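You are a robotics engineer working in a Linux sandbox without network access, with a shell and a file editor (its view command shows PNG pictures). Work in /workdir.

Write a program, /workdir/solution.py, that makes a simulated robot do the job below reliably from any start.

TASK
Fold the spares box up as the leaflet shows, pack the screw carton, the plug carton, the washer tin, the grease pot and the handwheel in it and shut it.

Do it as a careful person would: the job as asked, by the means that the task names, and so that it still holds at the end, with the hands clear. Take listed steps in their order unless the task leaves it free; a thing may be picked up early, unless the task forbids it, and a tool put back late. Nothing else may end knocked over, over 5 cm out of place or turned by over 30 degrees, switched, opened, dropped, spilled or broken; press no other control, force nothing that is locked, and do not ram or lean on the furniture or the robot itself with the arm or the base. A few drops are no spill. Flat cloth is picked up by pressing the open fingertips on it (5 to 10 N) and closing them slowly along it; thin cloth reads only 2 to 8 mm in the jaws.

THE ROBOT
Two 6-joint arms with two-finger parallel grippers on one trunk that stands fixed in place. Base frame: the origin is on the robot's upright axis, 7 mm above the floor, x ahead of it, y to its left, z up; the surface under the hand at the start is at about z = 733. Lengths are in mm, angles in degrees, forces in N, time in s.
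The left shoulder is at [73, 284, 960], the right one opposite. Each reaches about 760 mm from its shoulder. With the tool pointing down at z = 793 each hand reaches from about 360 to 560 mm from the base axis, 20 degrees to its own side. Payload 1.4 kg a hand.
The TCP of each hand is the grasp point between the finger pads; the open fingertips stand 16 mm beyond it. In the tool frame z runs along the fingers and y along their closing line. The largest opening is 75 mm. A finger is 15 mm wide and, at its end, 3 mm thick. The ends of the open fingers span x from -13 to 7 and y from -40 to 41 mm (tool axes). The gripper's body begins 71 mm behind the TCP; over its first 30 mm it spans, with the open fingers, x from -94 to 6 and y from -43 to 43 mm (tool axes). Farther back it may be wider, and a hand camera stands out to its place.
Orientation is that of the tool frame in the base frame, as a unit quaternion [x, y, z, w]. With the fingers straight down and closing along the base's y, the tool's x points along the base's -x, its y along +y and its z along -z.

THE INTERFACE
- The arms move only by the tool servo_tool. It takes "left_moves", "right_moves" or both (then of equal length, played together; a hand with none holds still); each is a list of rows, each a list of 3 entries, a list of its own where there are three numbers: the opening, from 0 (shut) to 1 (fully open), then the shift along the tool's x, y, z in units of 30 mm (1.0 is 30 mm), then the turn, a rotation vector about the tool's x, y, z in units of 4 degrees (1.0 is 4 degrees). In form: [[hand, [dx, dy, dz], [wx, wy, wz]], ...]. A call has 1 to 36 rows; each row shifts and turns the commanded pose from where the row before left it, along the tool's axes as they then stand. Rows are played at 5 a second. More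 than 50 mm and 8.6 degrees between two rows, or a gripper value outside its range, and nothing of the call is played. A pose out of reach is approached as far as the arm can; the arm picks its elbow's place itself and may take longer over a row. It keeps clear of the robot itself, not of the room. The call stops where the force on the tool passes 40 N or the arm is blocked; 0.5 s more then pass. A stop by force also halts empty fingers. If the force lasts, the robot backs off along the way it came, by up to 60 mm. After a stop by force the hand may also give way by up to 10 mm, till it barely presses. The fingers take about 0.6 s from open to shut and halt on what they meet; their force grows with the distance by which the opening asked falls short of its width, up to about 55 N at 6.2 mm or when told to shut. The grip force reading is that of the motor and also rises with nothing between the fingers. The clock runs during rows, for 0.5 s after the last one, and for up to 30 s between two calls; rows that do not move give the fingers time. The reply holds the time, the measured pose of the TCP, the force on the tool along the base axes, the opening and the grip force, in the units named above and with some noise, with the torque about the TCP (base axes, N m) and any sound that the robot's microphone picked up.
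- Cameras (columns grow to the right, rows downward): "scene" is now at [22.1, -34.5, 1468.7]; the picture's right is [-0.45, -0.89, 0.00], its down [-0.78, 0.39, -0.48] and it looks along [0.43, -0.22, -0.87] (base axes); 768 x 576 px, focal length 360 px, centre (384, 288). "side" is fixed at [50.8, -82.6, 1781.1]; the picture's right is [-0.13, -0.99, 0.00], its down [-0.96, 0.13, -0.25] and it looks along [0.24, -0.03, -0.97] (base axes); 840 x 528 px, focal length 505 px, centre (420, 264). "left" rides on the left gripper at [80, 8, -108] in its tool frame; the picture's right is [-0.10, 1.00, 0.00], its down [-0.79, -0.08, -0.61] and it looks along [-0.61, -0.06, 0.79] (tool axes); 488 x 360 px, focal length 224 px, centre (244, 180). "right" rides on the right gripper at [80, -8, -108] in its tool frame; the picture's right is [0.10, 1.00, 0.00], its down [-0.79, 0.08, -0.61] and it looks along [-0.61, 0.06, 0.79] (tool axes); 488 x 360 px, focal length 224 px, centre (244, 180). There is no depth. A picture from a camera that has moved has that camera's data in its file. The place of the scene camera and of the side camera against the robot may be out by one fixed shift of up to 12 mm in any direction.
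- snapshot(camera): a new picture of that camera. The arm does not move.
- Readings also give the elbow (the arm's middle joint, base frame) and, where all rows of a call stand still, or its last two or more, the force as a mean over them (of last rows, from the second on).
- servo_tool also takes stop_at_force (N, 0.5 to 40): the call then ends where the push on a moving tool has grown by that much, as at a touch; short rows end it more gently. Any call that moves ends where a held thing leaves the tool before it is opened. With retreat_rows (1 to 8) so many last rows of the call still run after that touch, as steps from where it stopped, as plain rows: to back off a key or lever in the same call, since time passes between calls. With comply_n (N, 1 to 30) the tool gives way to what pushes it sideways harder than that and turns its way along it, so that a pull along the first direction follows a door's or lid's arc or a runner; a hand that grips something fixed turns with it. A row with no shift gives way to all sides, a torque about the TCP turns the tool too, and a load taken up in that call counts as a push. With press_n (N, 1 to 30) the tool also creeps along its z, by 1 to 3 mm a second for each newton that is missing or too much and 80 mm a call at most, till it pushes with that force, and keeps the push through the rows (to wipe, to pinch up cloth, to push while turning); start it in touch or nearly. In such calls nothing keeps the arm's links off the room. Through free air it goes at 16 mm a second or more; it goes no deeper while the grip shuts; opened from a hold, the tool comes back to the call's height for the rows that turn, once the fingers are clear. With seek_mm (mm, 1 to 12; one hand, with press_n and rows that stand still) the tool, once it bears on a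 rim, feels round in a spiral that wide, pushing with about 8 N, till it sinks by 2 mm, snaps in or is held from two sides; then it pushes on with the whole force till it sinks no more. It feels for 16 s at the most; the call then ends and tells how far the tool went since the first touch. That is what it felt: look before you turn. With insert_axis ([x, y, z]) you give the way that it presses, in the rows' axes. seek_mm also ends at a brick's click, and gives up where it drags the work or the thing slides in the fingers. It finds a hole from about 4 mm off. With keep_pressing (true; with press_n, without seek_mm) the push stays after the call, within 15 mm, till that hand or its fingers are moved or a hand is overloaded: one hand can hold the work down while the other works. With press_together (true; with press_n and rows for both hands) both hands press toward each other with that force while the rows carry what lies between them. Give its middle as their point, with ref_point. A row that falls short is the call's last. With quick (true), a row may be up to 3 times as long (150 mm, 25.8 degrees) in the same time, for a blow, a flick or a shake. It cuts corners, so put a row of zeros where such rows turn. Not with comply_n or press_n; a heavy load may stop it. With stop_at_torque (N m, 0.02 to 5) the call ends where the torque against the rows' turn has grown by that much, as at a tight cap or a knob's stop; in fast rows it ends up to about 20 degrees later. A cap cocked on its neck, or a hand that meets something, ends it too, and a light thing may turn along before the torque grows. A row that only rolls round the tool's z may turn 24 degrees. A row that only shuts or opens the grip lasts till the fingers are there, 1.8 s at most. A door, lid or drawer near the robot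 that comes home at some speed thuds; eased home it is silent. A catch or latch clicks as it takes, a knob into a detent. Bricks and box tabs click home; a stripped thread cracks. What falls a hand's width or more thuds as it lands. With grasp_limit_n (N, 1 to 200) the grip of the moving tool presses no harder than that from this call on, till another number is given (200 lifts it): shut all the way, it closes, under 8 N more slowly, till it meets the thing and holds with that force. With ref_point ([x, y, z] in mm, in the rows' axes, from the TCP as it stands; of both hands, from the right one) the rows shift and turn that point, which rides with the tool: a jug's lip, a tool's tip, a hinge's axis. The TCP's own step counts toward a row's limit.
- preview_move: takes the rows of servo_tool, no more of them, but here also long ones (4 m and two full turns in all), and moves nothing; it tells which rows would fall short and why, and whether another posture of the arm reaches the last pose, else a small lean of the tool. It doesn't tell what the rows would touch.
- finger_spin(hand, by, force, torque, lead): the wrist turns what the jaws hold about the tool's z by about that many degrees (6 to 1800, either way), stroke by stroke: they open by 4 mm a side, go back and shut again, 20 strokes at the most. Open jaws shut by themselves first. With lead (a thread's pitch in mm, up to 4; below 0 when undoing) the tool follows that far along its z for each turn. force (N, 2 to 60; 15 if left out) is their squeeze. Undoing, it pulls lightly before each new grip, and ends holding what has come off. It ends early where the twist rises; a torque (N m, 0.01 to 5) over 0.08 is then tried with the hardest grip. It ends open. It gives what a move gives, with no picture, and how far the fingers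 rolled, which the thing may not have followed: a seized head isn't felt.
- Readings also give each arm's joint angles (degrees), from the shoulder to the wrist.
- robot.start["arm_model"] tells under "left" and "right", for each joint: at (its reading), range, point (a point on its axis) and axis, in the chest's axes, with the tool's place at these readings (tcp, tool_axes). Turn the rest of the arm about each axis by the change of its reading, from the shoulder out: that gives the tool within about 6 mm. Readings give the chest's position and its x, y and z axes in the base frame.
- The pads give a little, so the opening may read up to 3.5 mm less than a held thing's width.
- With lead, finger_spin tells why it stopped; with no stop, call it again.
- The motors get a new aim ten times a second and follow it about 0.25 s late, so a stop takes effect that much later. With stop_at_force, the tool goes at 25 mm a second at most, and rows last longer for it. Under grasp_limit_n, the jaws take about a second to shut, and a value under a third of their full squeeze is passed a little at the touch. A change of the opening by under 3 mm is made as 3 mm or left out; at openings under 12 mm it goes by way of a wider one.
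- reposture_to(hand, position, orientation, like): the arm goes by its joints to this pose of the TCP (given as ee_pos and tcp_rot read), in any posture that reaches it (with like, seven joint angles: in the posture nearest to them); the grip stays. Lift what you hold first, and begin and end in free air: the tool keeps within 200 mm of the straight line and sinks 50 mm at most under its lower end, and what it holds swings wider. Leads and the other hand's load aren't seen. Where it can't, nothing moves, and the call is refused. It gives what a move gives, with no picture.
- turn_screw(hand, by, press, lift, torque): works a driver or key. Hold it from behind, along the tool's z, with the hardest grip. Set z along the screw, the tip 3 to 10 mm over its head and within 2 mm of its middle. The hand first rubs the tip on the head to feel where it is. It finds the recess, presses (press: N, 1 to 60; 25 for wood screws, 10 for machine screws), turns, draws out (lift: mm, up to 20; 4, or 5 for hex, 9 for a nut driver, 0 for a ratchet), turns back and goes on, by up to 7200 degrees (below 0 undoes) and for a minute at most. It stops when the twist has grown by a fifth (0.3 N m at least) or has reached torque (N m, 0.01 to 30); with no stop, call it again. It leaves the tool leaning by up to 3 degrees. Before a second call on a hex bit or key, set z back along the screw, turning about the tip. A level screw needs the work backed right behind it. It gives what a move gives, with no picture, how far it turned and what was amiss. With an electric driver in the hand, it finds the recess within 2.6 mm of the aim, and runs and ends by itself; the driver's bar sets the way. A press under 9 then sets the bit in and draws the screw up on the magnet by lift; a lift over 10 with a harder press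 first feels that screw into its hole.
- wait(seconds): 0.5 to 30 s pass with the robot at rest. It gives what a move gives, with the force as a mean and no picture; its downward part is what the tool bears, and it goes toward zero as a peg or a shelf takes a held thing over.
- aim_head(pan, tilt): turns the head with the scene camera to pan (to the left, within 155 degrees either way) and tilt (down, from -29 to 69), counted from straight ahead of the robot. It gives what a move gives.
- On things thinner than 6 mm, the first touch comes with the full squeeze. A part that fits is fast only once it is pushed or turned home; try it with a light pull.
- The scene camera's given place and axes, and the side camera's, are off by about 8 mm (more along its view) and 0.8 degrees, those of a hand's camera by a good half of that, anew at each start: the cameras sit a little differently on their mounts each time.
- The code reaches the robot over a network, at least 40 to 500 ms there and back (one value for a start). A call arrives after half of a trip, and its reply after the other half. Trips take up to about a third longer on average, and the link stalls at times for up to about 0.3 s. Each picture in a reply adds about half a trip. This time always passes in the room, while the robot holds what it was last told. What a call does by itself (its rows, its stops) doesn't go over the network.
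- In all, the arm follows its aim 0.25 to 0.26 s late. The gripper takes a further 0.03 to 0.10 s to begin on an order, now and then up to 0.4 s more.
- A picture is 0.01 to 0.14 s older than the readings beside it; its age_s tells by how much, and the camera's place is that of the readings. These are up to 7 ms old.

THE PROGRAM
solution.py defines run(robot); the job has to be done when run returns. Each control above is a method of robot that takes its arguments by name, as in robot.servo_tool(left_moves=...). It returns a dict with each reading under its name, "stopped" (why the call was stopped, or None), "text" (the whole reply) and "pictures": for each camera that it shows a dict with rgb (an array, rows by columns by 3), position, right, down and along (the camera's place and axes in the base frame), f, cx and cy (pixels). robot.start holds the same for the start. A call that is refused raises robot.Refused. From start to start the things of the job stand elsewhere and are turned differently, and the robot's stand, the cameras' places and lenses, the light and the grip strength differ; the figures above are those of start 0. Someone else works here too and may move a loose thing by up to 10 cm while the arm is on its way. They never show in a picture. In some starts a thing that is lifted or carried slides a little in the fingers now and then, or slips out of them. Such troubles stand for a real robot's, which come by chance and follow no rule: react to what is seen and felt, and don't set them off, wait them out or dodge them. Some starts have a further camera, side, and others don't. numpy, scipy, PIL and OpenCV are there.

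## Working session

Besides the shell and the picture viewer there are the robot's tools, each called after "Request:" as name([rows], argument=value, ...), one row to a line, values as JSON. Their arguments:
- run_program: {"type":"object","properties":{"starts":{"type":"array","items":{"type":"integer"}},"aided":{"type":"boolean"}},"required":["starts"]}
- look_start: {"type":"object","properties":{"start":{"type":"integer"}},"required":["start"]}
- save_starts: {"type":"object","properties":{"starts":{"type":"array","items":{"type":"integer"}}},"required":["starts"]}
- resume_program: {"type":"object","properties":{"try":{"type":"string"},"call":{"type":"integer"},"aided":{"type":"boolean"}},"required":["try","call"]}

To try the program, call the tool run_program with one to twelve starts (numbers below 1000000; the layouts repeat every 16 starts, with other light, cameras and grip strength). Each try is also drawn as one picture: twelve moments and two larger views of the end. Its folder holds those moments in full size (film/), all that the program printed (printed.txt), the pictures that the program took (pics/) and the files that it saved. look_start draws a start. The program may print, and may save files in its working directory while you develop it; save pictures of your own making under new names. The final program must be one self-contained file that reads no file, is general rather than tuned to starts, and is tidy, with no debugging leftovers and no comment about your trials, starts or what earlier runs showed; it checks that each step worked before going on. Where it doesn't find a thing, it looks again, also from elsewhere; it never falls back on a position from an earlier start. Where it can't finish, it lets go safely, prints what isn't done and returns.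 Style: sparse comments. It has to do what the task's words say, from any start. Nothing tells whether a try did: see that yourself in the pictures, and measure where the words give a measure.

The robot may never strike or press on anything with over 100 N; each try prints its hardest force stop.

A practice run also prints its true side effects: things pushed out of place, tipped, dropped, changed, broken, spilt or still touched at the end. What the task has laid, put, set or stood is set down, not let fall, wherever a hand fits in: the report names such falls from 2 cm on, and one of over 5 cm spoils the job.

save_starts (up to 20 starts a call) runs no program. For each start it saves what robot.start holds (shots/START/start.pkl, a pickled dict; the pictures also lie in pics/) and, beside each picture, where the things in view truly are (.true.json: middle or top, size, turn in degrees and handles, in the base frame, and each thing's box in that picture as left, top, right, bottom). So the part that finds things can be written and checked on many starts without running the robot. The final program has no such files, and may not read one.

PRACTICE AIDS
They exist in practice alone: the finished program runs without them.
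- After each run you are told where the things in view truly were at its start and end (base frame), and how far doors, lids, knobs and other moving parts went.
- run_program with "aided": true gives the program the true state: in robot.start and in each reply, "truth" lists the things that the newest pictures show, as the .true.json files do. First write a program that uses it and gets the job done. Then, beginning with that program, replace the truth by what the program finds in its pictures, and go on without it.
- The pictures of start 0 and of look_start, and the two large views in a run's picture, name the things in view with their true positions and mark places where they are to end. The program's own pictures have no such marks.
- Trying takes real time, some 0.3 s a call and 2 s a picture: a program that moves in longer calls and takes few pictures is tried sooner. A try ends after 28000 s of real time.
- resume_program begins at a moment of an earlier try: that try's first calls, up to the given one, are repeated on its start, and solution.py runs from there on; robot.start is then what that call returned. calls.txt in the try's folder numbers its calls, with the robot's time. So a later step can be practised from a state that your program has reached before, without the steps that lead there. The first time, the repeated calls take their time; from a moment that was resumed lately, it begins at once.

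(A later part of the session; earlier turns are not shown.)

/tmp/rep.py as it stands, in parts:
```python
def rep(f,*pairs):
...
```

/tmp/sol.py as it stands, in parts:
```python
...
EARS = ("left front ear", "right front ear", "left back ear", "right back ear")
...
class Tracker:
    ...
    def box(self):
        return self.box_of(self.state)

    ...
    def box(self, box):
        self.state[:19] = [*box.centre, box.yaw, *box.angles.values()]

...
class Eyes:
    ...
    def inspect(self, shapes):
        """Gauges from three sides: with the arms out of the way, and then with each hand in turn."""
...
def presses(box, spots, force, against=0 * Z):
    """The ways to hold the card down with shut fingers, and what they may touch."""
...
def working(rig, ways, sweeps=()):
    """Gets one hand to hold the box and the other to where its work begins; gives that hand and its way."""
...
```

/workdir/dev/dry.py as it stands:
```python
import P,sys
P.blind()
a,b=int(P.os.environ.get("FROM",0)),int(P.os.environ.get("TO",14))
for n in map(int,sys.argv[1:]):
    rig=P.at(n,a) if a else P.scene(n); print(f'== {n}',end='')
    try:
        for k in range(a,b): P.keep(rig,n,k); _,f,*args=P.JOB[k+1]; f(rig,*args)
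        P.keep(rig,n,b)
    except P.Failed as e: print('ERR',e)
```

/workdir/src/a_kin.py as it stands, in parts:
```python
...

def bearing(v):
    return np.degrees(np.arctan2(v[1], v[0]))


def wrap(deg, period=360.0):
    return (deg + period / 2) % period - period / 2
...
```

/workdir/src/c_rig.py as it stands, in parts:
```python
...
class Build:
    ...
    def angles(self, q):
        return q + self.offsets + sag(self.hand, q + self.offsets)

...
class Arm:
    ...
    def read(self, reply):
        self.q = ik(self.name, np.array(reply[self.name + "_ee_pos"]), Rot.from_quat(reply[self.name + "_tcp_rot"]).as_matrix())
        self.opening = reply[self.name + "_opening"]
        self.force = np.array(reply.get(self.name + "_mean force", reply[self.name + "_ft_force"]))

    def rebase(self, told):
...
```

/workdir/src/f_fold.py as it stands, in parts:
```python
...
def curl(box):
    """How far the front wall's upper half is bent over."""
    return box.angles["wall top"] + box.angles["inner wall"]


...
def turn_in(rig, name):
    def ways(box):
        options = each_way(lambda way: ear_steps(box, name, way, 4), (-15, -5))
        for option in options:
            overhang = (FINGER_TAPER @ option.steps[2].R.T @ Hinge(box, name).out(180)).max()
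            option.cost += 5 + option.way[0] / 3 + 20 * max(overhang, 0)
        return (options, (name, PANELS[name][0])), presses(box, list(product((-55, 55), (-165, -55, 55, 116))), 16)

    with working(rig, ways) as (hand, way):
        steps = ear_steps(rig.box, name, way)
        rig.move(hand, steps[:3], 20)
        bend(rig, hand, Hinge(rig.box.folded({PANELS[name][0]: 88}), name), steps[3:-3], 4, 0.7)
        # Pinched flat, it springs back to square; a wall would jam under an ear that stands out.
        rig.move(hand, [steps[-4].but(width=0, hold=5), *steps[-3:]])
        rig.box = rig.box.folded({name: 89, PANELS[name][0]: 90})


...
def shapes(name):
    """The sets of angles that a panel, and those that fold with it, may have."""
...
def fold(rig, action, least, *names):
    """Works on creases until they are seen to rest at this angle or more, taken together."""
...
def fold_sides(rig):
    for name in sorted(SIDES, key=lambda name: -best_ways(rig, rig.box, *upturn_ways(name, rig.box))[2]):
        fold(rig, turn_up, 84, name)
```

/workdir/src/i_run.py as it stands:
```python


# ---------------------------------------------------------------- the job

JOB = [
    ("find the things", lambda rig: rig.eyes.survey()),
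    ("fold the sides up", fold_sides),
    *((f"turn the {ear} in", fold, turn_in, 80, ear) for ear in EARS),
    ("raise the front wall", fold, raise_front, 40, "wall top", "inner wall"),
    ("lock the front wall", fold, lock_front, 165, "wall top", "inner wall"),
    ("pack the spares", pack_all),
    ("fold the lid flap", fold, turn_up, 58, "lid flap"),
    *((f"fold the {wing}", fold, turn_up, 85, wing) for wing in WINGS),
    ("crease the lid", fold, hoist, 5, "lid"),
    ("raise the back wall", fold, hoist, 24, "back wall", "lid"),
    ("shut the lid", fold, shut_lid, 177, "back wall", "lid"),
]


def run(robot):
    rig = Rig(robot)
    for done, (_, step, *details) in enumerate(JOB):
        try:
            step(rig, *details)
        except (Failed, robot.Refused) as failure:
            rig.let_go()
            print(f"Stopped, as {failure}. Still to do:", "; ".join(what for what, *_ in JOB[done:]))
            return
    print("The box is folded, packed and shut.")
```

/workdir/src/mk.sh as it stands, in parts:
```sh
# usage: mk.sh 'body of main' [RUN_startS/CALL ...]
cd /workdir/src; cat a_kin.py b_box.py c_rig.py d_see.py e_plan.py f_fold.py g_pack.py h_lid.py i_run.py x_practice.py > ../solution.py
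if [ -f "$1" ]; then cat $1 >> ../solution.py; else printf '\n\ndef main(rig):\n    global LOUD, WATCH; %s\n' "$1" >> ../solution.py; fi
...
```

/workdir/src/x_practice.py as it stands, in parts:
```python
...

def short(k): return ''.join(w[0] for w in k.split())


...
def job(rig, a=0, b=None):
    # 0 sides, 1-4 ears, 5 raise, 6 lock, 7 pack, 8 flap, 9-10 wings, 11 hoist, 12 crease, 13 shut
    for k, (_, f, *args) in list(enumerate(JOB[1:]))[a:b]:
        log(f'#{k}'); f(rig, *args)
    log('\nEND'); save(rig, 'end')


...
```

```bash
for i in $(seq 100); do pgrep -f "dry.py [0-9]" >/dev/null || break; sleep 5; done; sleep 2; cat /tmp/dall.txt | sed -E 's/W( 9)+//; s/  +/ /g; s/\| [a-z]+ //g' | cut -c1-480 | grep .; grep -c "ERR\|FAILED" /tmp/dry*.txt | grep -v :0
```

```text
== 0 rs >350,210,-4 -45l ls >400,180,-34 -24l lfe >440,100,-14 -25l rfe -42r lbe -24l rbe >360,160,-14 -25l wt -26r wt -25r -4l -4l -25r p >400,-20,-4 -27r -27r -27r -27r -27r lf >420,20,16 -61l rlw >420,20,26 -44l llw >340,-100,-24 -54l l -9l bw -9l bw >380,-160,6 -5r lag 
== 1 rs >290,120,40 -37l ls >340,180,50 -39r lfe -18r rfe >340,160,40 -24l lbe >420,-100,10 aside carton 10 -29 aside carton 9 -30 -36l rbe -27l wt >360,80,30 -25r wt -20r -4l -4l -20r p >400,0,50 -27r -27r -27r -27r -27r draw -16 lf >560,-120,40 -48l rlw >560,-100,70 -18l llw >580,60,100 -34r l -16r bw -41r bw >560,20,140 -13l lag 
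== 2 ls -33r rs >360,140,39 -49l lfe -25r rfe -42l lbe >420,140,9 -30l rbe >360,200,29 -30l wt >300,160,19 -24r wt -27r -4l -24l -27r p >320,80,-21 -36r -32r -32r -32r -32r lf >460,-80,19 -43l rlw >500,-140,59 -38l llw >580,-200,49 -24r l -6l bw >460,-120,-1 -14l bw >400,-200,-1 -6r lag 
== 3 ls >350,120,67 aside carton 11 -16 -12r rs -40l lfe -20r rfe -34l lbe >460,100,77 aside handwheel 5 -15 -34r rbe -28l wt >320,160,67 -44l wt >360,120,27 -23r -4l -4l -23r p >340,60,47 -34r -33r -33r -33r -33r draw -29 lf >540,-100,37 -48l rlw -42l llw >580,-40,47 -30r l -9l bw >520,-20,27 -22l bw >500,-20,67 -15r lag 
== 4 rs -37l ls >320,140,70 -39r lfe -20r rfe >340,120,50 aside carton 14 -39 -23l lbe >420,100,60 aside carton 9 -26 -50r rbe -35l wt >320,160,60 -44l wt >360,40,40 -20r -4l -5l -20r p -29r -29r -29r -29r -29r draw -29 lf >520,-100,40 -49l rlw -33l llw >580,-20,50 -31r l -10l bw >500,20,40 -23l bw -15r lag 
== 5 rs -25l ls >400,180,70 -68r lfe >340,180,30 -18r rfe -23l lbe >440,140,50 aside handwheel 8 -9 -38r rbe -29l wt >340,140,20 -23r wt -25r -4l -5l -25r p >400,60,60 -27r -27r -27r -27r -27r draw -56 lf >580,40,60 -35l rlw -19l llw >560,-20,40 -42r l -10l bw >520,20,20 -19l bw >500,20,60 -14r lag 
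== 6 rs -22l ls >360,80,61 -28r lfe -21r rfe -40l lbe >420,100,51 -40r rbe >340,60,51 -35l wt >340,40,31 -29r wt -33r -4l -5l -33r p >380,0,31 -27r -27r -27r -27r -27r draw -16 lf >580,-180,41 -55l rlw >540,-100,61 -19l llw >580,-220,31 -39r l -5l bw >440,-80,11 -17l bw >440,-80,51 -6r lag 
== 7 ls >360,170,42 -31r rs >340,120,52 -33l lfe -19r rfe -23l lbe >440,140,82 aside carton 3 -25 aside tin 6 -31 -36r rbe -30l wt >320,140,32 -29r wt -30r -4l -6l -30r p >360,60,52 -27r -27r -27r -27r -27r draw -27 lf >580,-20,52 -36l rlw -34l llw -30r l -9l bw >480,-40,12 -15l bw >460,-40,52 -10r lag 
== 8 ls >380,100,49 aside carton 18 -17 aside tin 23 -20 aside pot 23 -39 -14r rs >360,60,59 -33l lfe -19r rfe -27l lbe >420,120,59 -43r rbe -37l wt >340,40,29 -27r wt -24r -4l -5l -24r p >380,20,29 -27r -27r -27r -27r draw -10 -27r draw -22 lf >580,-140,39 -52l rlw >580,-20,89 -12l llw >580,-20,49 -28r l -10l bw >440,-20,29 -25l bw -15r lag 
== 9 ls >360,60,56 aside carton 23 -18 aside carton 27 -29 -14r rs >340,40,36 -43l lfe -18r rfe -34l lbe >480,40,66 aside carton 5 -41 aside tin 4 -30 -38r rbe -34l wt >320,40,36 -32r wt -26r -4l -5l -26r p >360,20,46 -27r -27r -27r -27r draw -24 -27r draw -16 lf >540,-180,36 place -70->-59 540,-140,36 -58l rlw >580,-80,66 -19l llw -37r l -6l bw >440,-40,26 -20l bw -12r lag 
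== 10 rs >300,70,45 -26l ls >340,100,55 -39r lfe -20r rfe -36l lbe >420,60,65 aside tin 14 -25 -51r rbe -33l wt >300,120,65 -45l wt >360,0,35 -25r -4l -4l -25r p -35r -35r -35r draw -22 -35r draw -39 -35r draw -35 lf >500,-140,35 -62l rlw >520,-120,55 -21l llw >580,-40,55 -29r l -6l bw >440,-120,15 -17l bw -12r lag 
== 11 rs -29l ls >400,40,58 -28r lfe -20r rfe >340,60,38 -27l lbe >400,40,58 -52r rbe -34l wt >320,-20,28 -24r wt -22r -4l -8l -22r p -33r -33r -33r -33r -33r draw -37 lf >580,-160,48 -49l rlw >580,-160,88 -21l llw >580,-180,48 -24r l -6l bw >400,-100,18 -18l bw -10r lag 
== 12 rs -28l ls >360,40,54 -31r lfe -19r rfe -39l lbe >420,40,44 -40r rbe >340,-20,44 -36l wt -27r wt -20r -4l -5l -20r p -33r -33r -33r -33r draw -11 -33r draw -35 lf >520,-200,34 place -71->-54 580,-220,44 -57l rlw >540,-140,64 -18l llw >580,-60,84 -26r l -17l bw >460,0,34 -25l bw -15r lag 
== 13 ls >360,80,55 -48r rs >340,60,45 aside carton 13 -20 -40l lfe -19r rfe -26l lbe >420,80,55 aside handwheel 15 -23 -45r rbe >380,80,55 -34l wt >340,20,35 -28r wt -22r -4l -5l -22r p >380,-20,35 -27r -27r -27r -27r -27r draw -32 lf >500,-120,35 -56l rlw -45l llw >580,-100,55 -27r l -6l bw >460,-100,15 -18l bw >460,-100,55 -5r lag 
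== 14 rs -37l ls >420,100,50 -33r lfe -18r rfe >320,120,30 -23l lbe >420,100,40 -42r rbe >340,20,50 -34l wt >360,60,30 -27r wt -26r -4l -4l -26r p -41r -41r draw -26 -41r -41r draw -59 -41r draw -15 lf >580,-180,50 -47l rlw >580,-80,60 -18l llw -35r l -6l bw >500,0,30 -15l bw >420,-60,30 -8r lag 
== 15 rs -34l ls >320,140,69 -39r lfe -20r rfe >340,160,49 -43l lbe >480,60,59 aside carton 29 -30 aside handwheel 27 draw -12 -34r rbe -33l wt >360,0,29 aside tin 9 -24 -21r wt -21r -4l -4l -21r p -44r -44r -44r -44r -44r draw -37 lf >580,-180,39 -57l rlw >540,-100,59 -20l llw >580,-20,49 -32r l -10l bw >460,-20,29 -17l bw -15r lag 
```

```bash
cd /workdir/dev; python3 - <<'E'
from rep import rep
rep('a_kin.py',"def bearing(v):\n    return np.degrees(np.arctan2(v[1], v[0]))\n\n\n","")
rep('x_practice.py',"def short(k)","def bearing(v): return np.degrees(np.arctan2(v[1], v[0]))\n\n\ndef short(k)")
rep('c_rig.py','''        self.force = np.array(reply.get(self.name + "_mean force", reply[self.name + "_ft_force"]))\n''',"")
rep('f_fold.py',
"presses(box, list(product((-55, 55), (-165, -55, 55, 116))), 16)\n","presses(box, list(product((-55, 55), ys)), 16)\n",
"    with working(rig, ways) as (hand, way):\n        steps = ear_steps","    ys = (-55, 55, 116) if curl(rig.box) > 30 else (-165, -55, 55, 116)\n    with working(rig, ways) as (hand, way):\n        steps = ear_steps",
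"        fold(rig, turn_up, 84, name)\n",'''        fold(rig, turn_up, 84, name)


def check_ears(rig):
    """A back ear that has been knocked outward would jam the back wall."""
    for name in EARS[2:]:
        rig.eyes.inspect(shapes(name))
        if rig.box.angles[name] < 80:
            fold(rig, turn_in, 80, name)
''')
rep('i_run.py','    ("pack the spares"','    ("check the back ears", check_ears),\n    ("pack the spares"')
rep('x_practice.py',"6 lock, 7 pack, 8 flap, 9-10 wings, 11 hoist, 12 crease, 13 shut","6 lock, 7 check ears, 8 pack, 9 flap, 10-11 wings, 12 crease lid, 13 back wall, 14 shut")
E
sed -i 's/"TO",14/"TO",15/' dry.py; cat ls.py; cd ../src; sh mk.sh 'job(rig)'; mkdir -p old/r151; cp *.py old/r151
```

```text
import sys,re,glob
for r in sorted(glob.glob(f'/workdir/runs/{sys.argv[1]}_*'),key=lambda r:int(r.split('start')[1])):
    out=[]
    for l in open(r+'/log.txt').read().split('\n'):
        m=re.search(r'<(\w+)@(\d+)>',l)
        if not m: continue
        f=[w for w,p in (('slip','slip'),('STOP','STOP'),('leaf','LEAFLET'),('thud','thud'),('moved','has moved'),('uns','unseen'),('LOST','LOST (lift|draw)'),('UNS','UNSURE'),('ERR','ERR'),('a','aside')) for _ in re.findall(p,l.replace('slipped',''))]
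        f+=['F:'+x[:22] for x in re.findall(r'FAILED (?!the finger slipped|the box has moved|the arms were)(.{0,30})',l)]
        t=re.search(r'=> \[[^]]*\] -?\d+ .*?\b'+m[1]+r'(-?\d+)/(-?\d+)',l)
        out.append(m[1]+(f'@{m[2]}' if f else '')+(':'+t[1]+('/'+t[2])*(abs(int(t[1])-int(t[2]))>4) if t else '')+(f'({",".join(f)})' if f else ''))
    print(r.split('start')[1]+':',*out)
```

Request:
run_program(starts=[48,49,51,52,53,54,55,57,58,60,62,63])

```text
start 48: the program ran to its end; ended at 2174 s after 1069 calls; force stops 0; side effects: none; picture: runs/151_start48/film.png
truly, at the start (base frame, mm): spares box middle [286.0, 234.0, 743.0], turned 41.0 degrees; screw carton middle [493.0, -38.0, 753.0], turned 167.0 degrees; spares box inside top [285.0, 235.0, 745.0], turned 41.0 degrees; plug carton middle [363.0, -27.0, 753.0], turned -9.0 degrees; washer tin middle [595.0, 50.0, 752.0], turned 85.0 degrees; grease pot middle [426.0, -88.0, 754.0], turned 131.0 degrees; handwheel middle [696.0, 110.0, 754.0], turned -30.0 degrees; spares box front wall middle [362.0, 145.0, 743.0], turned to -0.0 degrees (shut 90.0, open 0.0); spares box wall top middle [380.0, 124.0, 743.0], turned to -0.0 degrees (shut 90.0, open 0.0); spares box inner wall middle [398.0, 103.0, 743.0], turned to 0.0 degrees (shut 90.0, open 0.0); spares box right front ear middle [459.0, 227.0, 743.0], turned to -0.0 degrees (shut 90.0, open 0.0); spares box left front ear middle [267.0, 62.0, 743.0], turned to -0.0 degrees (shut 90.0, open 0.0); spares box right side middle [382.0, 316.0, 743.0], turned to 0.0 degrees (shut 90.0, open 0.0); spares box left side middle [191.0, 151.0, 743.0], turned to 0.0 degrees (shut 90.0, open 0.0); leaflet middle [463.0, 425.0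, 889.0], turned -46.0 degrees; spares box back wall middle [211.0, 322.0, 743.0], turned to -0.0 degrees (shut 90.0, open 0.0)
truly, at the end (base frame, mm): spares box middle [470.0, -71.0, 743.0], turned 47.0 degrees; screw carton middle [507.0, -46.0, 756.0], turned -153.0 degrees; spares box inside top [468.0, -70.0, 745.0], turned 47.0 degrees; plug carton middle [460.0, -123.0, 756.0], turned 49.0 degrees; washer tin middle [462.0, 12.0, 755.0], turned 140.0 degrees; grease pot middle [419.0, -34.0, 757.0], turned 123.0 degrees; handwheel middle [406.0, -91.0, 757.0], turned -133.0 degrees; leaflet middle [463.0, 425.0, 889.0], turned -46.0 degrees; spares box left side middle [401.0, -146.0, 768.0], turned to 89.5 degrees (shut 90.0, open 0.0); spares box left lid wing middle [401.0, -140.0, 770.0], turned to 90.8 degrees (shut 90.0, open 0.0); spares box left front ear middle [486.0, -184.0, 768.0], turned to 89.6 degrees (shut 90.0, open 0.0); spares box lid middle [465.0, -67.0, 789.0], turned to 93.5 degrees (shut 90.0, open 0.0); spares box wall top middle [535.0, -131.0, 793.0], turned to 82.4 degrees (shut 90.0, open 0.0); spares box inner wall middle [532.0, -128.0, 769.0], turned to 96.7 degrees (shut 90.0, open 0.0); spares box lid flap middle [529.0, -126.0, 765.0], turned to 86.5 degrees (shut 90.0, open 0.0); spares box back wall middle [402.0, -9.0, 768.0], turned to 88.7 degrees (shut 90.0, open 0.0)
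truly, parts that move: spares box front wall turns from 90 (shut) to 0 (open) degrees: -0 at the start, -2.9 to 90.5 on the way, 89.5 at the end; spares box wall top turns from 90 (shut) to 0 (open) degrees: -0 at the start, -0.2 to 98.4 on the way, 82.4 at the end; spares box inner wall turns from 90 (shut) to 0 (open) degrees: 0 at the start, 0 to 109.8 on the way, 96.7 at the end; spares box right front ear turns from 90 (shut) to 0 (open) degrees: -0 at the start, -40 to 147.4 on the way, 89.6 at the end; spares box left front ear turns from 90 (shut) to 0 (open) degrees: -0 at the start, -42.8 to 157.9 on the way, 89.6 at the end; spares box right side turns from 90 (shut) to 0 (open) degrees: 0 at the start, 0 to 150.4 on the way, 89.9 at the end; spares box left side turns from 90 (shut) to 0 (open) degrees: 0 at the start, 0 to 151.1 on the way, 89.5 at the end; spares box back wall turns from 90 (shut) to 0 (open) degrees: -0 at the start, -0.7 to 90.5 on the way, 88.7 at the end

start 49: the program ran to its end; ended at 2537 s after 1123 calls; force stops 1, the hardest at 40 N; side effects: none; picture: runs/151_start49/film.png
truly, at the start (base frame, mm): spares box middle [325.0, 91.0, 743.0], turned 40.0 degrees; screw carton middle [416.0, -166.0, 753.0], turned -42.0 degrees; spares box inside top [324.0, 92.0, 745.0], turned 40.0 degrees; plug carton middle [530.0, -72.0, 753.0], turned 167.0 degrees; washer tin middle [611.0, -40.0, 752.0], turned 161.0 degrees; grease pot middle [573.0, -189.0, 754.0], turned -61.0 degrees; handwheel middle [707.0, -104.0, 754.0], turned -94.0 degrees; spares box front wall middle [399.0, 1.0, 743.0], turned to -0.0 degrees (shut 90.0, open 0.0); spares box left side middle [228.0, 10.0, 743.0], turned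 to 0.0 degrees (shut 90.0, open 0.0); spares box left front ear middle [303.0, -80.0, 743.0], turned to -0.0 degrees (shut 90.0, open 0.0); spares box wall top middle [417.0, -20.0, 743.0], turned to -0.0 degrees (shut 90.0, open 0.0); spares box back wall middle [250.0, 180.0, 743.0], turned to -0.0 degrees (shut 90.0, open 0.0); spares box right side middle [422.0, 171.0, 743.0], turned to 0.0 degrees (shut 90.0, open 0.0); spares box inner wall middle [435.0, -41.0, 743.0], turned to 0.0 degrees (shut 90.0, open 0.0); spares box left back ear middle [154.0, 99.0, 743.0], turned to 0.0 degrees (shut 90.0, open 0.0); spares box right front ear middle [497.0, 81.0, 743.0], turned to -0.0 degrees (shut 90.0, open 0.0)
truly, at the end (base frame, mm): spares box middle [458.0, -192.0, 743.0], turned 36.0 degrees; screw carton middle [504.0, -187.0, 756.0], turned 9.0 degrees; spares box inside top [457.0, -190.0, 745.0], turned 36.0 degrees; plug carton middle [440.0, -238.0, 756.0], turned -144.0 degrees; washer tin middle [477.0, -119.0, 755.0], turned -163.0 degrees; grease pot middle [414.0, -139.0, 757.0], turned 65.0 degrees; handwheel middle [394.0, -192.0, 757.0], turned -58.0 degrees; leaflet middle [446.0, 320.0, 889.0], turned -50.0 degrees; spares box left side middle [375.0, -251.0, 768.0], turned to 89.7 degrees (shut 90.0, open 0.0); spares box left lid wing middle [376.0, -245.0, 770.0], turned to 89.5 degrees (shut 90.0, open 0.0); spares box left back ear middle [346.0, -163.0, 768.0], turned to 89.5 degrees (shut 90.0, open 0.0); spares box left front ear middle [451.0, -306.0, 768.0], turned to 89.6 degrees (shut 90.0, open 0.0); spares box lid middle [454.0, -186.0, 789.0], turned to 94.6 degrees (shut 90.0, open 0.0); spares box wall top middle [509.0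, -263.0, 793.0], turned to 79.7 degrees (shut 90.0, open 0.0); spares box back wall middle [404.0, -116.0, 768.0], turned to 87.6 degrees (shut 90.0, open 0.0); spares box inner wall middle [507.0, -260.0, 769.0], turned to 99.4 degrees (shut 90.0, open 0.0)
truly, parts that move: spares box front wall turns from 90 (shut) to 0 (open) degrees: -0 at the start, -0.8 to 90.6 on the way, 89.5 at the end; spares box left side turns from 90 (shut) to 0 (open) degrees: 0 at the start, 0 to 151 on the way, 89.7 at the end; spares box left front ear turns from 90 (shut) to 0 (open) degrees: -0 at the start, -41.5 to 158.6 on the way, 89.6 at the end; spares box wall top turns from 90 (shut) to 0 (open) degrees: -0 at the start, -0.1 to 98.3 on the way, 79.7 at the end; spares box back wall turns from 90 (shut) to 0 (open) degrees: -0 at the start, -0.2 to 90.5 on the way, 87.6 at the end; spares box right side turns from 90 (shut) to 0 (open) degrees: 0 at the start, 0 to 160 on the way, 90 at the end; spares box inner wall turns from 90 (shut) to 0 (open) degrees: 0 at the start, 0 to 108.4 on the way, 99.4 at the end; spares box left back ear turns from 90 (shut) to 0 (open) degrees: 0 at the start, -21.6 to 160.1 on the way, 89.5 at the end

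start 51: the program ran to its end; ended at 2742 s after 1176 calls; force stops 0; side effects: none; picture: runs/151_start51/film.png
truly, at the start (base frame, mm): spares box middle [340.0, 200.0, 743.0], turned 67.0 degrees; screw carton middle [456.0, -81.0, 753.0], turned 53.0 degrees; spares box inside top [338.0, 200.0, 745.0], turned 67.0 degrees; plug carton middle [572.0, -178.0, 753.0], turned 119.0 degrees; washer tin middle [692.0, -66.0, 752.0], turned -22.0 degrees; grease pot middle [578.0, -76.0, 754.0], turned 117.0 degrees; handwheel middle [598.0, 23.0, 754.0], turned 178.0 degrees; spares box front wall middle [446.0, 154.0, 743.0], turned to -0.0 degrees (shut 90.0, open 0.0); spares box left side middle [290.0, 84.0, 743.0], turned to 0.0 degrees (shut 90.0, open 0.0); spares box back wall middle [233.0, 246.0, 743.0], turned to -0.0 degrees (shut 90.0, open 0.0); spares box right side middle [390.0, 316.0, 743.0], turned to 0.0 degrees (shut 90.0, open 0.0); spares box wall top middle [472.0, 143.0, 743.0], turned to -0.0 degrees (shut 90.0, open 0.0); spares box inner wall middle [497.0, 132.0, 743.0], turned to -0.0 degrees (shut 90.0, open 0.0); spares box left front ear middle [397.0, 38.0, 743.0], turned to -0.0 degrees (shut 90.0, open 0.0); spares box right front ear middle [497.0, 269.0, 743.0], turned to -0.0 degrees (shut 90.0, open 0.0); spares box left back ear middle [183.0, 130.0, 743.0], turned to 0.0 degrees (shut 90.0, open 0.0)
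truly, at the end (base frame, mm): spares box middle [513.0, -39.0, 743.0], turned 60.0 degrees; screw carton middle [556.0, -21.0, 756.0], turned 31.0 degrees; spares box inside top [512.0, -38.0, 745.0], turned 60.0 degrees; plug carton middle [516.0, -94.0, 756.0], turned -119.0 degrees; washer tin middle [450.0, -69.0, 755.0], turned -58.0 degrees; grease pot middle [462.0, -14.0, 757.0], turned 148.0 degrees; handwheel middle [508.0, 27.0, 757.0], turned -106.0 degrees; leaflet middle [484.0, 420.0, 889.0], turned -51.0 degrees; spares box left side middle [463.0, -127.0, 768.0], turned to 89.6 degrees (shut 90.0, open 0.0); spares box left lid wing middle [461.0, -120.0, 770.0], turned to 91.8 degrees (shut 90.0, open 0.0); spares box left back ear middle [400.0, -59.0, 768.0], turned to 89.5 degrees (shut 90.0, open 0.0); spares box right back ear middle [473.0, 69.0, 768.0], turned to 89.5 degrees (shut 90.0, open 0.0); door middle [128.0, -693.0, 1001.0], turned to 0.0 degrees (shut 0.0, open 100.0); spares box left front ear middle [554.0, -146.0, 768.0], turned to 89.6 degrees (shut 90.0, open 0.0); spares box back wall middle [433.0, 7.0, 768.0], turned to 87.6 degrees (shut 90.0, open 0.0); spares box lid middle [507.0, -35.0, 789.0], turned to 94.6 degrees (shut 90.0, open 0.0)
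truly, parts that move: spares box front wall turns from 90 (shut) to 0 (open) degrees: -0 at the start, -4.8 to 90.6 on the way, 89.5 at the end; spares box left side turns from 90 (shut) to 0 (open) degrees: 0 at the start, 0 to 153 on the way, 89.6 at the end; spares box back wall turns from 90 (shut) to 0 (open) degrees: -0 at the start, -0.3 to 90.5 on the way, 87.6 at the end; spares box right side turns from 90 (shut) to 0 (open) degrees: 0 at the start, 0 to 160.3 on the way, 90.2 at the end; spares box wall top turns from 90 (shut) to 0 (open) degrees: -0 at the start, -0.2 to 98.6 on the way, 79.9 at the end; spares box inner wall turns from 90 (shut) to 0 (open) degrees: -0 at the start, -0 to 107.5 on the way, 99.1 at the end; spares box left front ear turns from 90 (shut) to 0 (open) degrees: -0 at the start, -50 to 155 on the way, 89.6 at the end; spares box right front ear turns from 90 (shut) to 0 (open) degrees: -0 at the start, -76.5 to 154.4 on the way, 89.6 at the end

start 52: the program ran to its end; ended at 2420 s after 1130 calls; force stops 0; side effects: none; picture: runs/151_start52/film.png
truly, at the start (base frame, mm): spares box middle [277.0, 113.0, 736.0], turned 50.0 degrees; screw carton middle [582.0, 98.0, 746.0], turned -172.0 degrees; spares box inside top [276.0, 115.0, 738.0], turned 50.0 degrees; plug carton middle [528.0, -80.0, 746.0], turned 152.0 degrees; washer tin middle [643.0, -9.0, 745.0], turned -101.0 degrees; grease pot middle [614.0, -111.0, 747.0], turned -165.0 degrees; handwheel middle [527.0, -187.0, 747.0], turned -127.0 degrees; leaflet middle [423.0, 368.0, 882.0], turned -41.0 degrees; spares box right side middle [358.0, 210.0, 736.0], turned to 0.0 degrees (shut 90.0, open 0.0); spares box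 back wall middle [188.0, 188.0, 736.0], turned to -0.0 degrees (shut 90.0, open 0.0); spares box right back ear middle [269.0, 284.0, 736.0], turned to 0.0 degrees (shut 90.0, open 0.0); spares box front wall middle [367.0, 39.0, 736.0], turned to -0.0 degrees (shut 90.0, open 0.0); spares box right front ear middle [448.0, 135.0, 736.0], turned to -0.0 degrees (shut 90.0, open 0.0); spares box wall top middle [388.0, 21.0, 736.0], turned to -0.0 degrees (shut 90.0, open 0.0); spares box left side middle [197.0, 16.0, 736.0], turned to 0.0 degrees (shut 90.0, open 0.0); door middle [247.0, -787.0, 994.0], turned to 0.0 degrees (shut 0.0, open 100.0)
truly, at the end (base frame, mm): leaflet middle [423.0, 368.0, 882.0], turned -41.0 degrees; spares box left side middle [393.0, -144.0, 761.0], turned to 90.8 degrees (shut 90.0, open 0.0); spares box wall top middle [526.0, -164.0, 786.0], turned to 79.6 degrees (shut 90.0, open 0.0); spares box lid middle [474.0, -84.0, 782.0], turned to 94.6 degrees (shut 90.0, open 0.0); spares box inner wall middle [523.0, -161.0, 763.0], turned to 99.5 degrees (shut 90.0, open 0.0); spares box front wall middle [527.0, -167.0, 761.0], turned to 89.5 degrees (shut 90.0, open 0.0); spares box back wall middle [428.0, -12.0, 761.0], turned to 87.6 degrees (shut 90.0, open 0.0); spares box right back ear middle [492.0, 25.0, 761.0], turned to 89.4 degrees (shut 90.0, open 0.0)
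truly, parts that move: spares box right side turns from 90 (shut) to 0 (open) degrees: 0 at the start, 0 to 147.4 on the way, 90 at the end; spares box back wall turns from 90 (shut) to 0 (open) degrees: -0 at the start, -0.3 to 90.5 on the way, 87.6 at the end; spares box right back ear turns from 90 (shut) to 0 (open) degrees: 0 at the start, -29.6 to 150.6 on the way, 89.4 at the end; spares box front wall turns from 90 (shut) to 0 (open) degrees: -0 at the start, -5.7 to 90.5 on the way, 89.5 at the end; spares box right front ear turns from 90 (shut) to 0 (open) degrees: -0 at the start, -29.7 to 158.3 on the way, 89.6 at the end; spares box wall top turns from 90 (shut) to 0 (open) degrees: -0 at the start, -0.2 to 98.4 on the way, 79.6 at the end; spares box left side turns from 90 (shut) to 0 (open) degrees: 0 at the start, 0 to 149.7 on the way, 90.8 at the end; door turns from 0 (shut) to 100 (open) degrees: 0 at the start, 0 to 0 on the way, 0 at the end

start 53: the simulator could not run this start; take another

start 54: the program ran to its end; ended at 2401 s after 1139 calls; force stops 0; side effects: none; picture: runs/151_start54/film.png
truly, at the start (base frame, mm): spares box middle [335.0, 76.0, 734.0], turned 51.0 degrees; screw carton middle [470.0, -177.0, 744.0], turned 123.0 degrees; spares box inside top [333.0, 77.0, 736.0], turned 51.0 degrees; plug carton middle [526.0, -247.0, 744.0], turned 160.0 degrees; washer tin middle [609.0, -49.0, 743.0], turned 41.0 degrees; grease pot middle [671.0, -262.0, 745.0], turned 34.0 degrees; handwheel middle [718.0, -99.0, 745.0], turned 64.0 degrees; spares box left front ear middle [346.0, -96.0, 734.0], turned to -0.0 degrees (shut 90.0, open 0.0); spares box left side middle [255.0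, -22.0, 734.0], turned to 0.0 degrees (shut 90.0, open 0.0); spares box back wall middle [245.0, 149.0, 734.0], turned to -0.0 degrees (shut 90.0, open 0.0); spares box inner wall middle [468.0, -33.0, 734.0], turned to 0.0 degrees (shut 90.0, open 0.0); spares box left back ear middle [165.0, 51.0, 734.0], turned to 0.0 degrees (shut 90.0, open 0.0); spares box wall top middle [447.0, -15.0, 734.0], turned to -0.0 degrees (shut 90.0, open 0.0); spares box front wall middle [425.0, 2.0, 734.0], turned to -0.0 degrees (shut 90.0, open 0.0); spares box lid middle [159.0, 219.0, 734.0], turned to 0.0 degrees (shut 90.0, open 0.0); spares box right back ear middle [325.0, 246.0, 734.0], turned to 0.0 degrees (shut 90.0, open 0.0)
truly, at the end (base frame, mm): spares box middle [472.0, -42.0, 734.0], turned 28.0 degrees; screw carton middle [445.0, -86.0, 747.0], turned 179.0 degrees; spares box inside top [471.0, -41.0, 736.0], turned 28.0 degrees; plug carton middle [523.0, -42.0, 747.0], turned -179.0 degrees; washer tin middle [500.0, 26.0, 746.0], turned 100.0 degrees; grease pot middle [443.0, 9.0, 748.0], turned 32.0 degrees; handwheel middle [407.0, -34.0, 748.0], turned 91.0 degrees; leaflet middle [494.0, 293.0, 880.0], turned -45.0 degrees; spares box left front ear middle [449.0, -154.0, 759.0], turned to 89.6 degrees (shut 90.0, open 0.0); spares box left side middle [382.0, -90.0, 759.0], turned to 89.6 degrees (shut 90.0, open 0.0); spares box left lid wing middle [385.0, -83.0, 761.0], turned to 92.0 degrees (shut 90.0, open 0.0); spares box wall top middle [513.0, -121.0, 784.0], turned to 79.6 degrees (shut 90.0, open 0.0); spares box back wall middle [429.0, 39.0, 759.0], turned to 87.6 degrees (shut 90.0, open 0.0); spares box front wall middle [515.0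, -124.0, 759.0], turned to 89.5 degrees (shut 90.0, open 0.0); spares box inner wall middle [512.0, -117.0, 760.0], turned to 99.4 degrees (shut 90.0, open 0.0); spares box left back ear middle [365.0, 1.0, 759.0], turned to 89.7 degrees (shut 90.0, open 0.0)
truly, parts that move: spares box left front ear turns from 90 (shut) to 0 (open) degrees: -0 at the start, -22.4 to 162.3 on the way, 89.6 at the end; spares box left side turns from 90 (shut) to 0 (open) degrees: 0 at the start, 0 to 144.3 on the way, 89.6 at the end; spares box back wall turns from 90 (shut) to 0 (open) degrees: -0 at the start, -0.5 to 90.5 on the way, 87.6 at the end; spares box inner wall turns from 90 (shut) to 0 (open) degrees: 0 at the start, 0 to 108.1 on the way, 99.4 at the end; spares box left back ear turns from 90 (shut) to 0 (open) degrees: 0 at the start, -22.3 to 163.2 on the way, 89.7 at the end; spares box wall top turns from 90 (shut) to 0 (open) degrees: -0 at the start, -0.1 to 98.4 on the way, 79.6 at the end; spares box front wall turns from 90 (shut) to 0 (open) degrees: -0 at the start, -1 to 90.5 on the way, 89.5 at the end; spares box lid turns from 90 (shut) to 0 (open) degrees: 0 at the start, -0.1 to 94.6 on the way, 94.6 at the end

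start 55: the program ran to its end; ended at 2329 s after 1134 calls; force stops 0; side effects: none; picture: runs/151_start55/film.png
truly, at the start (base frame, mm): spares box middle [331.0, 212.0, 738.0], turned 42.0 degrees; screw carton middle [481.0, -110.0, 747.0], turned 104.0 degrees; spares box inside top [330.0, 214.0, 739.0], turned 42.0 degrees; plug carton middle [554.0, -15.0, 747.0], turned 109.0 degrees; washer tin middle [599.0, 65.0, 746.0], turned 40.0 degrees; grease pot middle [653.0, -22.0, 748.0], turned -37.0 degrees; handwheel middle [611.0, -132.0, 748.0], turned 81.0 degrees; spares box left front ear middle [317.0, 41.0, 738.0], turned to -0.0 degrees (shut 90.0, open 0.0); spares box left side middle [238.0, 127.0, 738.0], turned to 0.0 degrees (shut 90.0, open 0.0); spares box back wall middle [253.0, 298.0, 738.0], turned to -0.0 degrees (shut 90.0, open 0.0); spares box left back ear middle [160.0, 213.0, 738.0], turned to 0.0 degrees (shut 90.0, open 0.0); spares box front wall middle [410.0, 126.0, 738.0], turned to -0.0 degrees (shut 90.0, open 0.0); spares box wall top middle [429.0, 106.0, 738.0], turned to -0.0 degrees (shut 90.0, open 0.0); leaflet middle [434.0, 435.0, 883.0], turned -44.0 degrees; spares box right side middle [425.0, 297.0, 738.0], turned to 0.0 degrees (shut 90.0, open 0.0); spares box inner wall middle [447.0, 86.0, 738.0], turned to 0.0 degrees (shut 90.0, open 0.0)
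truly, at the end (base frame, mm): spares box middle [518.0, 121.0, 738.0], turned 143.0 degrees; screw carton middle [506.0, 163.0, 750.0], turned 109.0 degrees; spares box inside top [517.0, 119.0, 739.0], turned 143.0 degrees; plug carton middle [567.0, 97.0, 750.0], turned 136.0 degrees; washer tin middle [486.0, 63.0, 749.0], turned -173.0 degrees; grease pot middle [461.0, 116.0, 751.0], turned 76.0 degrees; handwheel middle [538.0, 36.0, 751.0], turned -171.0 degrees; leaflet middle [435.0, 436.0, 883.0], turned -43.0 degrees; spares box right side middle [437.0, 182.0, 762.0], turned to 90.9 degrees (shut 90.0, open 0.0); spares box right lid wing middle [439.0, 175.0, 765.0], turned to 93.4 degrees (shut 90.0, open 0.0); spares box right front ear middle [514.0, 235.0, 762.0], turned to 89.6 degrees (shut 90.0, open 0.0); spares box lid middle [514.0, 115.0, 784.0], turned to 94.1 degrees (shut 90.0, open 0.0); spares box wall top middle [571.0, 191.0, 787.0], turned to 80.2 degrees (shut 90.0, open 0.0); spares box back wall middle [462.0, 47.0, 762.0], turned to 87.5 degrees (shut 90.0, open 0.0); spares box inner wall middle [569.0, 188.0, 764.0], turned to 98.8 degrees (shut 90.0, open 0.0); spares box lid flap middle [566.0, 185.0, 761.0], turned to 85.7 degrees (shut 90.0, open 0.0)
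truly, parts that move: spares box left front ear turns from 90 (shut) to 0 (open) degrees: -0 at the start, -47.2 to 152 on the way, 89.6 at the end; spares box left side turns from 90 (shut) to 0 (open) degrees: 0 at the start, 0 to 152.8 on the way, 89.9 at the end; spares box back wall turns from 90 (shut) to 0 (open) degrees: -0 at the start, -0 to 90.5 on the way, 87.5 at the end; spares box left back ear turns from 90 (shut) to 0 (open) degrees: 0 at the start, -52.5 to 159.5 on the way, 89.4 at the end; spares box front wall turns from 90 (shut) to 0 (open) degrees: -0 at the start, -2.9 to 90.6 on the way, 89.5 at the end; spares box wall top turns from 90 (shut) to 0 (open) degrees: -0 at the start, -0.2 to 98.4 on the way, 80.2 at the end; spares box right side turns from 90 (shut) to 0 (open) degrees: 0 at the start, 0 to 160.7 on the way, 90.9 at the end; spares box inner wall turns from 90 (shut) to 0 (open) degrees: 0 at the start, 0 to 109.9 on the way, 98.8 at the end

start 57: the program ran to its end; ended at 2317 s after 1105 calls; force stops 0; side effects: none; picture: runs/151_start57/film.png
truly, at the start (base frame, mm): spares box middle [314.0, 112.0, 743.0], turned 56.0 degrees; screw carton middle [476.0, -77.0, 752.0], turned -45.0 degrees; spares box inside top [313.0, 113.0, 744.0], turned 56.0 degrees; plug carton middle [588.0, 38.0, 752.0], turned 115.0 degrees; washer tin middle [436.0, -188.0, 751.0], turned -20.0 degrees; grease pot middle [583.0, -168.0, 753.0], turned 114.0 degrees; handwheel middle [724.0, -55.0, 753.0], turned -165.0 degrees; leaflet middle [423.0, 349.0, 889.0], turned -44.0 degrees; spares box right side middle [385.0, 216.0, 743.0], turned to 0.0 degrees (shut 90.0, open 0.0); spares box right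 front ear middle [482.0, 150.0, 743.0], turned to -0.0 degrees (shut 90.0, open 0.0); spares box left front ear middle [340.0, -58.0, 743.0], turned to -0.0 degrees (shut 90.0, open 0.0); spares box front wall middle [410.0, 46.0, 743.0], turned to -0.0 degrees (shut 90.0, open 0.0); spares box right back ear middle [290.0, 281.0, 743.0], turned to 0.0 degrees (shut 90.0, open 0.0); spares box back wall middle [218.0, 178.0, 743.0], turned to -0.0 degrees (shut 90.0, open 0.0); spares box wall top middle [433.0, 30.0, 743.0], turned to -0.0 degrees (shut 90.0, open 0.0); spares box inner wall middle [455.0, 15.0, 743.0], turned to 0.0 degrees (shut 90.0, open 0.0)
truly, at the end (base frame, mm): spares box middle [468.0, 17.0, 743.0], turned 135.0 degrees; screw carton middle [471.0, 61.0, 755.0], turned 101.0 degrees; spares box inside top [466.0, 15.0, 744.0], turned 135.0 degrees; plug carton middle [527.0, 0.0, 764.0], turned 131.0 degrees; washer tin middle [435.0, -30.0, 754.0], turned 54.0 degrees; grease pot middle [407.0, 22.0, 756.0], turned -83.0 degrees; handwheel middle [482.0, -53.0, 756.0], turned -60.0 degrees; leaflet middle [423.0, 349.0, 889.0], turned -44.0 degrees; spares box right side middle [396.0, 89.0, 768.0], turned to 89.7 degrees (shut 90.0, open 0.0); spares box right lid wing middle [395.0, 83.0, 769.0], turned to 87.9 degrees (shut 90.0, open 0.0); spares box right front ear middle [479.0, 130.0, 768.0], turned to 89.6 degrees (shut 90.0, open 0.0); spares box left back ear middle [457.0, -98.0, 768.0], turned to 89.4 degrees (shut 90.0, open 0.0); spares box back wall middle [402.0, -49.0, 768.0], turned to 87.6 degrees (shut 90.0, open 0.0); spares box right back ear middle [353.0, 7.0, 768.0], turned to 89.4 degrees (shut 90.0, open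 0.0); spares box wall top middle [530.0, 79.0, 793.0], turned to 80.7 degrees (shut 90.0, open 0.0); spares box lid middle [463.0, 12.0, 789.0], turned to 94.6 degrees (shut 90.0, open 0.0)
truly, parts that move: spares box right side turns from 90 (shut) to 0 (open) degrees: 0 at the start, 0 to 149.3 on the way, 89.7 at the end; spares box right front ear turns from 90 (shut) to 0 (open) degrees: -0 at the start, -36.8 to 158.2 on the way, 89.6 at the end; spares box left front ear turns from 90 (shut) to 0 (open) degrees: -0 at the start, -74.3 to 157.3 on the way, 89.6 at the end; spares box front wall turns from 90 (shut) to 0 (open) degrees: -0 at the start, -1.7 to 90.5 on the way, 89.5 at the end; spares box right back ear turns from 90 (shut) to 0 (open) degrees: 0 at the start, -36.7 to 157.2 on the way, 89.4 at the end; spares box back wall turns from 90 (shut) to 0 (open) degrees: -0 at the start, -0 to 90.5 on the way, 87.6 at the end; spares box wall top turns from 90 (shut) to 0 (open) degrees: -0 at the start, -0.1 to 98.5 on the way, 80.7 at the end; spares box inner wall turns from 90 (shut) to 0 (open) degrees: 0 at the start, 0 to 109.1 on the way, 98.4 at the end

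start 58: the program ran to its end; ended at 2460 s after 1146 calls; force stops 0; side effects: none; picture: runs/151_start58/film.png
truly, at the start (base frame, mm): spares box middle [298.0, 169.0, 748.0], turned 45.0 degrees; screw carton middle [661.0, -117.0, 758.0], turned 13.0 degrees; spares box inside top [297.0, 170.0, 750.0], turned 45.0 degrees; plug carton middle [618.0, 126.0, 758.0], turned -63.0 degrees; washer tin middle [535.0, -16.0, 757.0], turned 118.0 degrees; grease pot middle [585.0, -165.0, 759.0], turned -120.0 degrees; handwheel middle [470.0, -129.0, 759.0], turned 168.0 degrees; leaflet middle [403.0, 371.0, 894.0], turned -44.0 degrees; spares box back wall middle [215.0, 250.0, 748.0], turned to -0.0 degrees (shut 90.0, open 0.0); spares box front wall middle [381.0, 87.0, 748.0], turned to -0.0 degrees (shut 90.0, open 0.0); spares box left side middle [209.0, 79.0, 748.0], turned to 0.0 degrees (shut 90.0, open 0.0); spares box right side middle [386.0, 258.0, 748.0], turned to 0.0 degrees (shut 90.0, open 0.0); spares box wall top middle [400.0, 67.0, 748.0], turned to -0.0 degrees (shut 90.0, open 0.0); spares box left front ear middle [293.0, -4.0, 748.0], turned to -0.0 degrees (shut 90.0, open 0.0); spares box right back ear middle [304.0, 340.0, 748.0], turned to 0.0 degrees (shut 90.0, open 0.0); spares box inner wall middle [420.0, 48.0, 748.0], turned to 0.0 degrees (shut 90.0, open 0.0)
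truly, at the end (base frame, mm): spares box middle [456.0, -125.0, 748.0], turned 47.0 degrees; screw carton middle [445.0, -177.0, 761.0], turned 107.0 degrees; spares box inside top [454.0, -124.0, 750.0], turned 47.0 degrees; plug carton middle [502.0, -116.0, 761.0], turned -103.0 degrees; washer tin middle [465.0, -62.0, 760.0], turned -156.0 degrees; grease pot middle [414.0, -87.0, 762.0], turned -43.0 degrees; handwheel middle [393.0, -136.0, 762.0], turned -134.0 degrees; leaflet middle [403.0, 370.0, 894.0], turned -44.0 degrees; spares box left side middle [386.0, -199.0, 773.0], turned to 89.6 degrees (shut 90.0, open 0.0); spares box left lid wing middle [387.0, -192.0, 775.0], turned to 93.7 degrees (shut 90.0, open 0.0); spares box left front ear middle [470.0, -239.0, 773.0], turned to 89.6 degrees (shut 90.0, open 0.0); spares box lid middle [450.0, -121.0, 794.0], turned to 94.6 degrees (shut 90.0, open 0.0); spares box wall top middle [520.0, -186.0, 798.0], turned to 79.8 degrees (shut 90.0, open 0.0); spares box back wall middle [388.0, -62.0, 773.0], turned to 87.6 degrees (shut 90.0, open 0.0); spares box inner wall middle [517.0, -183.0, 775.0], turned to 99.3 degrees (shut 90.0, open 0.0); spares box lid flap middle [514.0, -180.0, 771.0], turned to 85.2 degrees (shut 90.0, open 0.0)
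truly, parts that move: spares box back wall turns from 90 (shut) to 0 (open) degrees: -0 at the start, -0.2 to 90.5 on the way, 87.6 at the end; spares box front wall turns from 90 (shut) to 0 (open) degrees: -0 at the start, -9.1 to 90.6 on the way, 89.5 at the end; spares box left side turns from 90 (shut) to 0 (open) degrees: 0 at the start, 0 to 156.4 on the way, 89.6 at the end; spares box right side turns from 90 (shut) to 0 (open) degrees: 0 at the start, 0 to 146.3 on the way, 89.9 at the end; spares box wall top turns from 90 (shut) to 0 (open) degrees: -0 at the start, -0.1 to 98.5 on the way, 79.8 at the end; spares box left front ear turns from 90 (shut) to 0 (open) degrees: -0 at the start, -60.3 to 156.2 on the way, 89.6 at the end; spares box right back ear turns from 90 (shut) to 0 (open) degrees: 0 at the start, -27.6 to 158.5 on the way, 89.4 at the end; spares box inner wall turns from 90 (shut) to 0 (open) degrees: 0 at the start, 0 to 109.7 on the way, 99.3 at the end

start 60: the program ran to its end; ended at 3452 s after 1640 calls; force stops 4, the hardest at 40 N; side effects: none; picture: runs/151_start60/film.png
truly, at the start (base frame, mm): spares box middle [340.0, 34.0, 741.0], turned 44.0 degrees; screw carton middle [490.0, -228.0, 750.0], turned -105.0 degrees; spares box inside top [339.0, 35.0, 742.0], turned 44.0 degrees; plug carton middle [673.0, -34.0, 750.0], turned -43.0 degrees; washer tin middle [559.0, -162.0, 749.0], turned 178.0 degrees; grease pot middle [594.0, -225.0, 751.0], turned -139.0 degrees; handwheel middle [603.0, 69.0, 751.0], turned 52.0 degrees; spares box back wall middle [259.0, 117.0, 741.0], turned to -0.0 degrees (shut 90.0, open 0.0); spares box left back ear middle [169.0, 29.0, 741.0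], turned to 0.0 degrees (shut 90.0, open 0.0); spares box left side middle [250.0, -54.0, 741.0], turned to 0.0 degrees (shut 90.0, open 0.0); spares box lid middle [181.0, 196.0, 741.0], turned to 0.0 degrees (shut 90.0, open 0.0); spares box front wall middle [421.0, -49.0, 741.0], turned to -0.0 degrees (shut 90.0, open 0.0); spares box right back ear middle [349.0, 205.0, 741.0], turned to 0.0 degrees (shut 90.0, open 0.0); spares box right side middle [430.0, 122.0, 741.0], turned to 0.0 degrees (shut 90.0, open 0.0); spares box left front ear middle [332.0, -138.0, 741.0], turned to -0.0 degrees (shut 90.0, open 0.0); spares box wall top middle [441.0, -69.0, 741.0], turned to -0.0 degrees (shut 90.0, open 0.0)
truly, at the end (base frame, mm): spares box middle [342.0, -100.0, 741.0], turned 19.0 degrees; screw carton middle [308.0, -142.0, 753.0], turned -132.0 degrees; spares box inside top [342.0, -99.0, 742.0], turned 19.0 degrees; plug carton middle [674.0, -32.0, 750.0], turned -43.0 degrees; washer tin middle [320.0, -54.0, 752.0], turned 122.0 degrees; grease pot middle [381.0, -49.0, 754.0], turned -121.0 degrees; handwheel middle [275.0, -78.0, 754.0], turned -81.0 degrees; spares box left front ear middle [302.0, -207.0, 765.0], turned to 89.6 degrees (shut 90.0, open 0.0); leaflet middle [459.0, 287.0, 886.0], turned -51.0 degrees; spares box lid flap middle [236.0, 216.0, 741.0], turned to 0.0 degrees (shut 90.0, open 0.0); spares box wall top middle [370.0, -184.0, 790.0], turned to 82.0 degrees (shut 90.0, open 0.0); spares box front wall middle [371.0, -187.0, 765.0], turned to 89.5 degrees (shut 90.0, open 0.0); spares box inner wall middle [369.0, -181.0, 767.0], turned to 97.1 degrees (shut 90.0, open 0.0); spares box left side middle [246.0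, -132.0, 765.0], turned to 90.3 degrees (shut 90.0, open 0.0); spares box lid middle [270.0, 115.0, 741.0], turned to -0.0 degrees (shut 90.0, open 0.0); spares box right lid wing middle [379.0, 155.0, 741.0], turned to 0.1 degrees (shut 90.0, open 0.0)
truly, parts that move: spares box back wall turns from 90 (shut) to 0 (open) degrees: -0 at the start, -0.1 to 0.5 on the way, 0 at the end; spares box left back ear turns from 90 (shut) to 0 (open) degrees: 0 at the start, -62.8 to 156.1 on the way, 88.5 at the end; spares box left side turns from 90 (shut) to 0 (open) degrees: 0 at the start, 0 to 156.1 on the way, 90.3 at the end; spares box lid turns from 90 (shut) to 0 (open) degrees: 0 at the start, -0.1 to 0.1 on the way, -0 at the end; spares box front wall turns from 90 (shut) to 0 (open) degrees: -0 at the start, -2.3 to 90.6 on the way, 89.5 at the end; spares box right back ear turns from 90 (shut) to 0 (open) degrees: 0 at the start, -77.7 to 159.8 on the way, 90.4 at the end; spares box right side turns from 90 (shut) to 0 (open) degrees: 0 at the start, 0 to 160.8 on the way, 90.1 at the end; spares box left front ear turns from 90 (shut) to 0 (open) degrees: -0 at the start, -60 to 158.6 on the way, 89.6 at the end
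ERR Failed('these could not be packed: plug carton') ['job:2261', 'pack_all:1993']

start 62: the program ran to its end; ended at 2165 s after 1059 calls; force stops 0; side effects: none; picture: runs/151_start62/film.png
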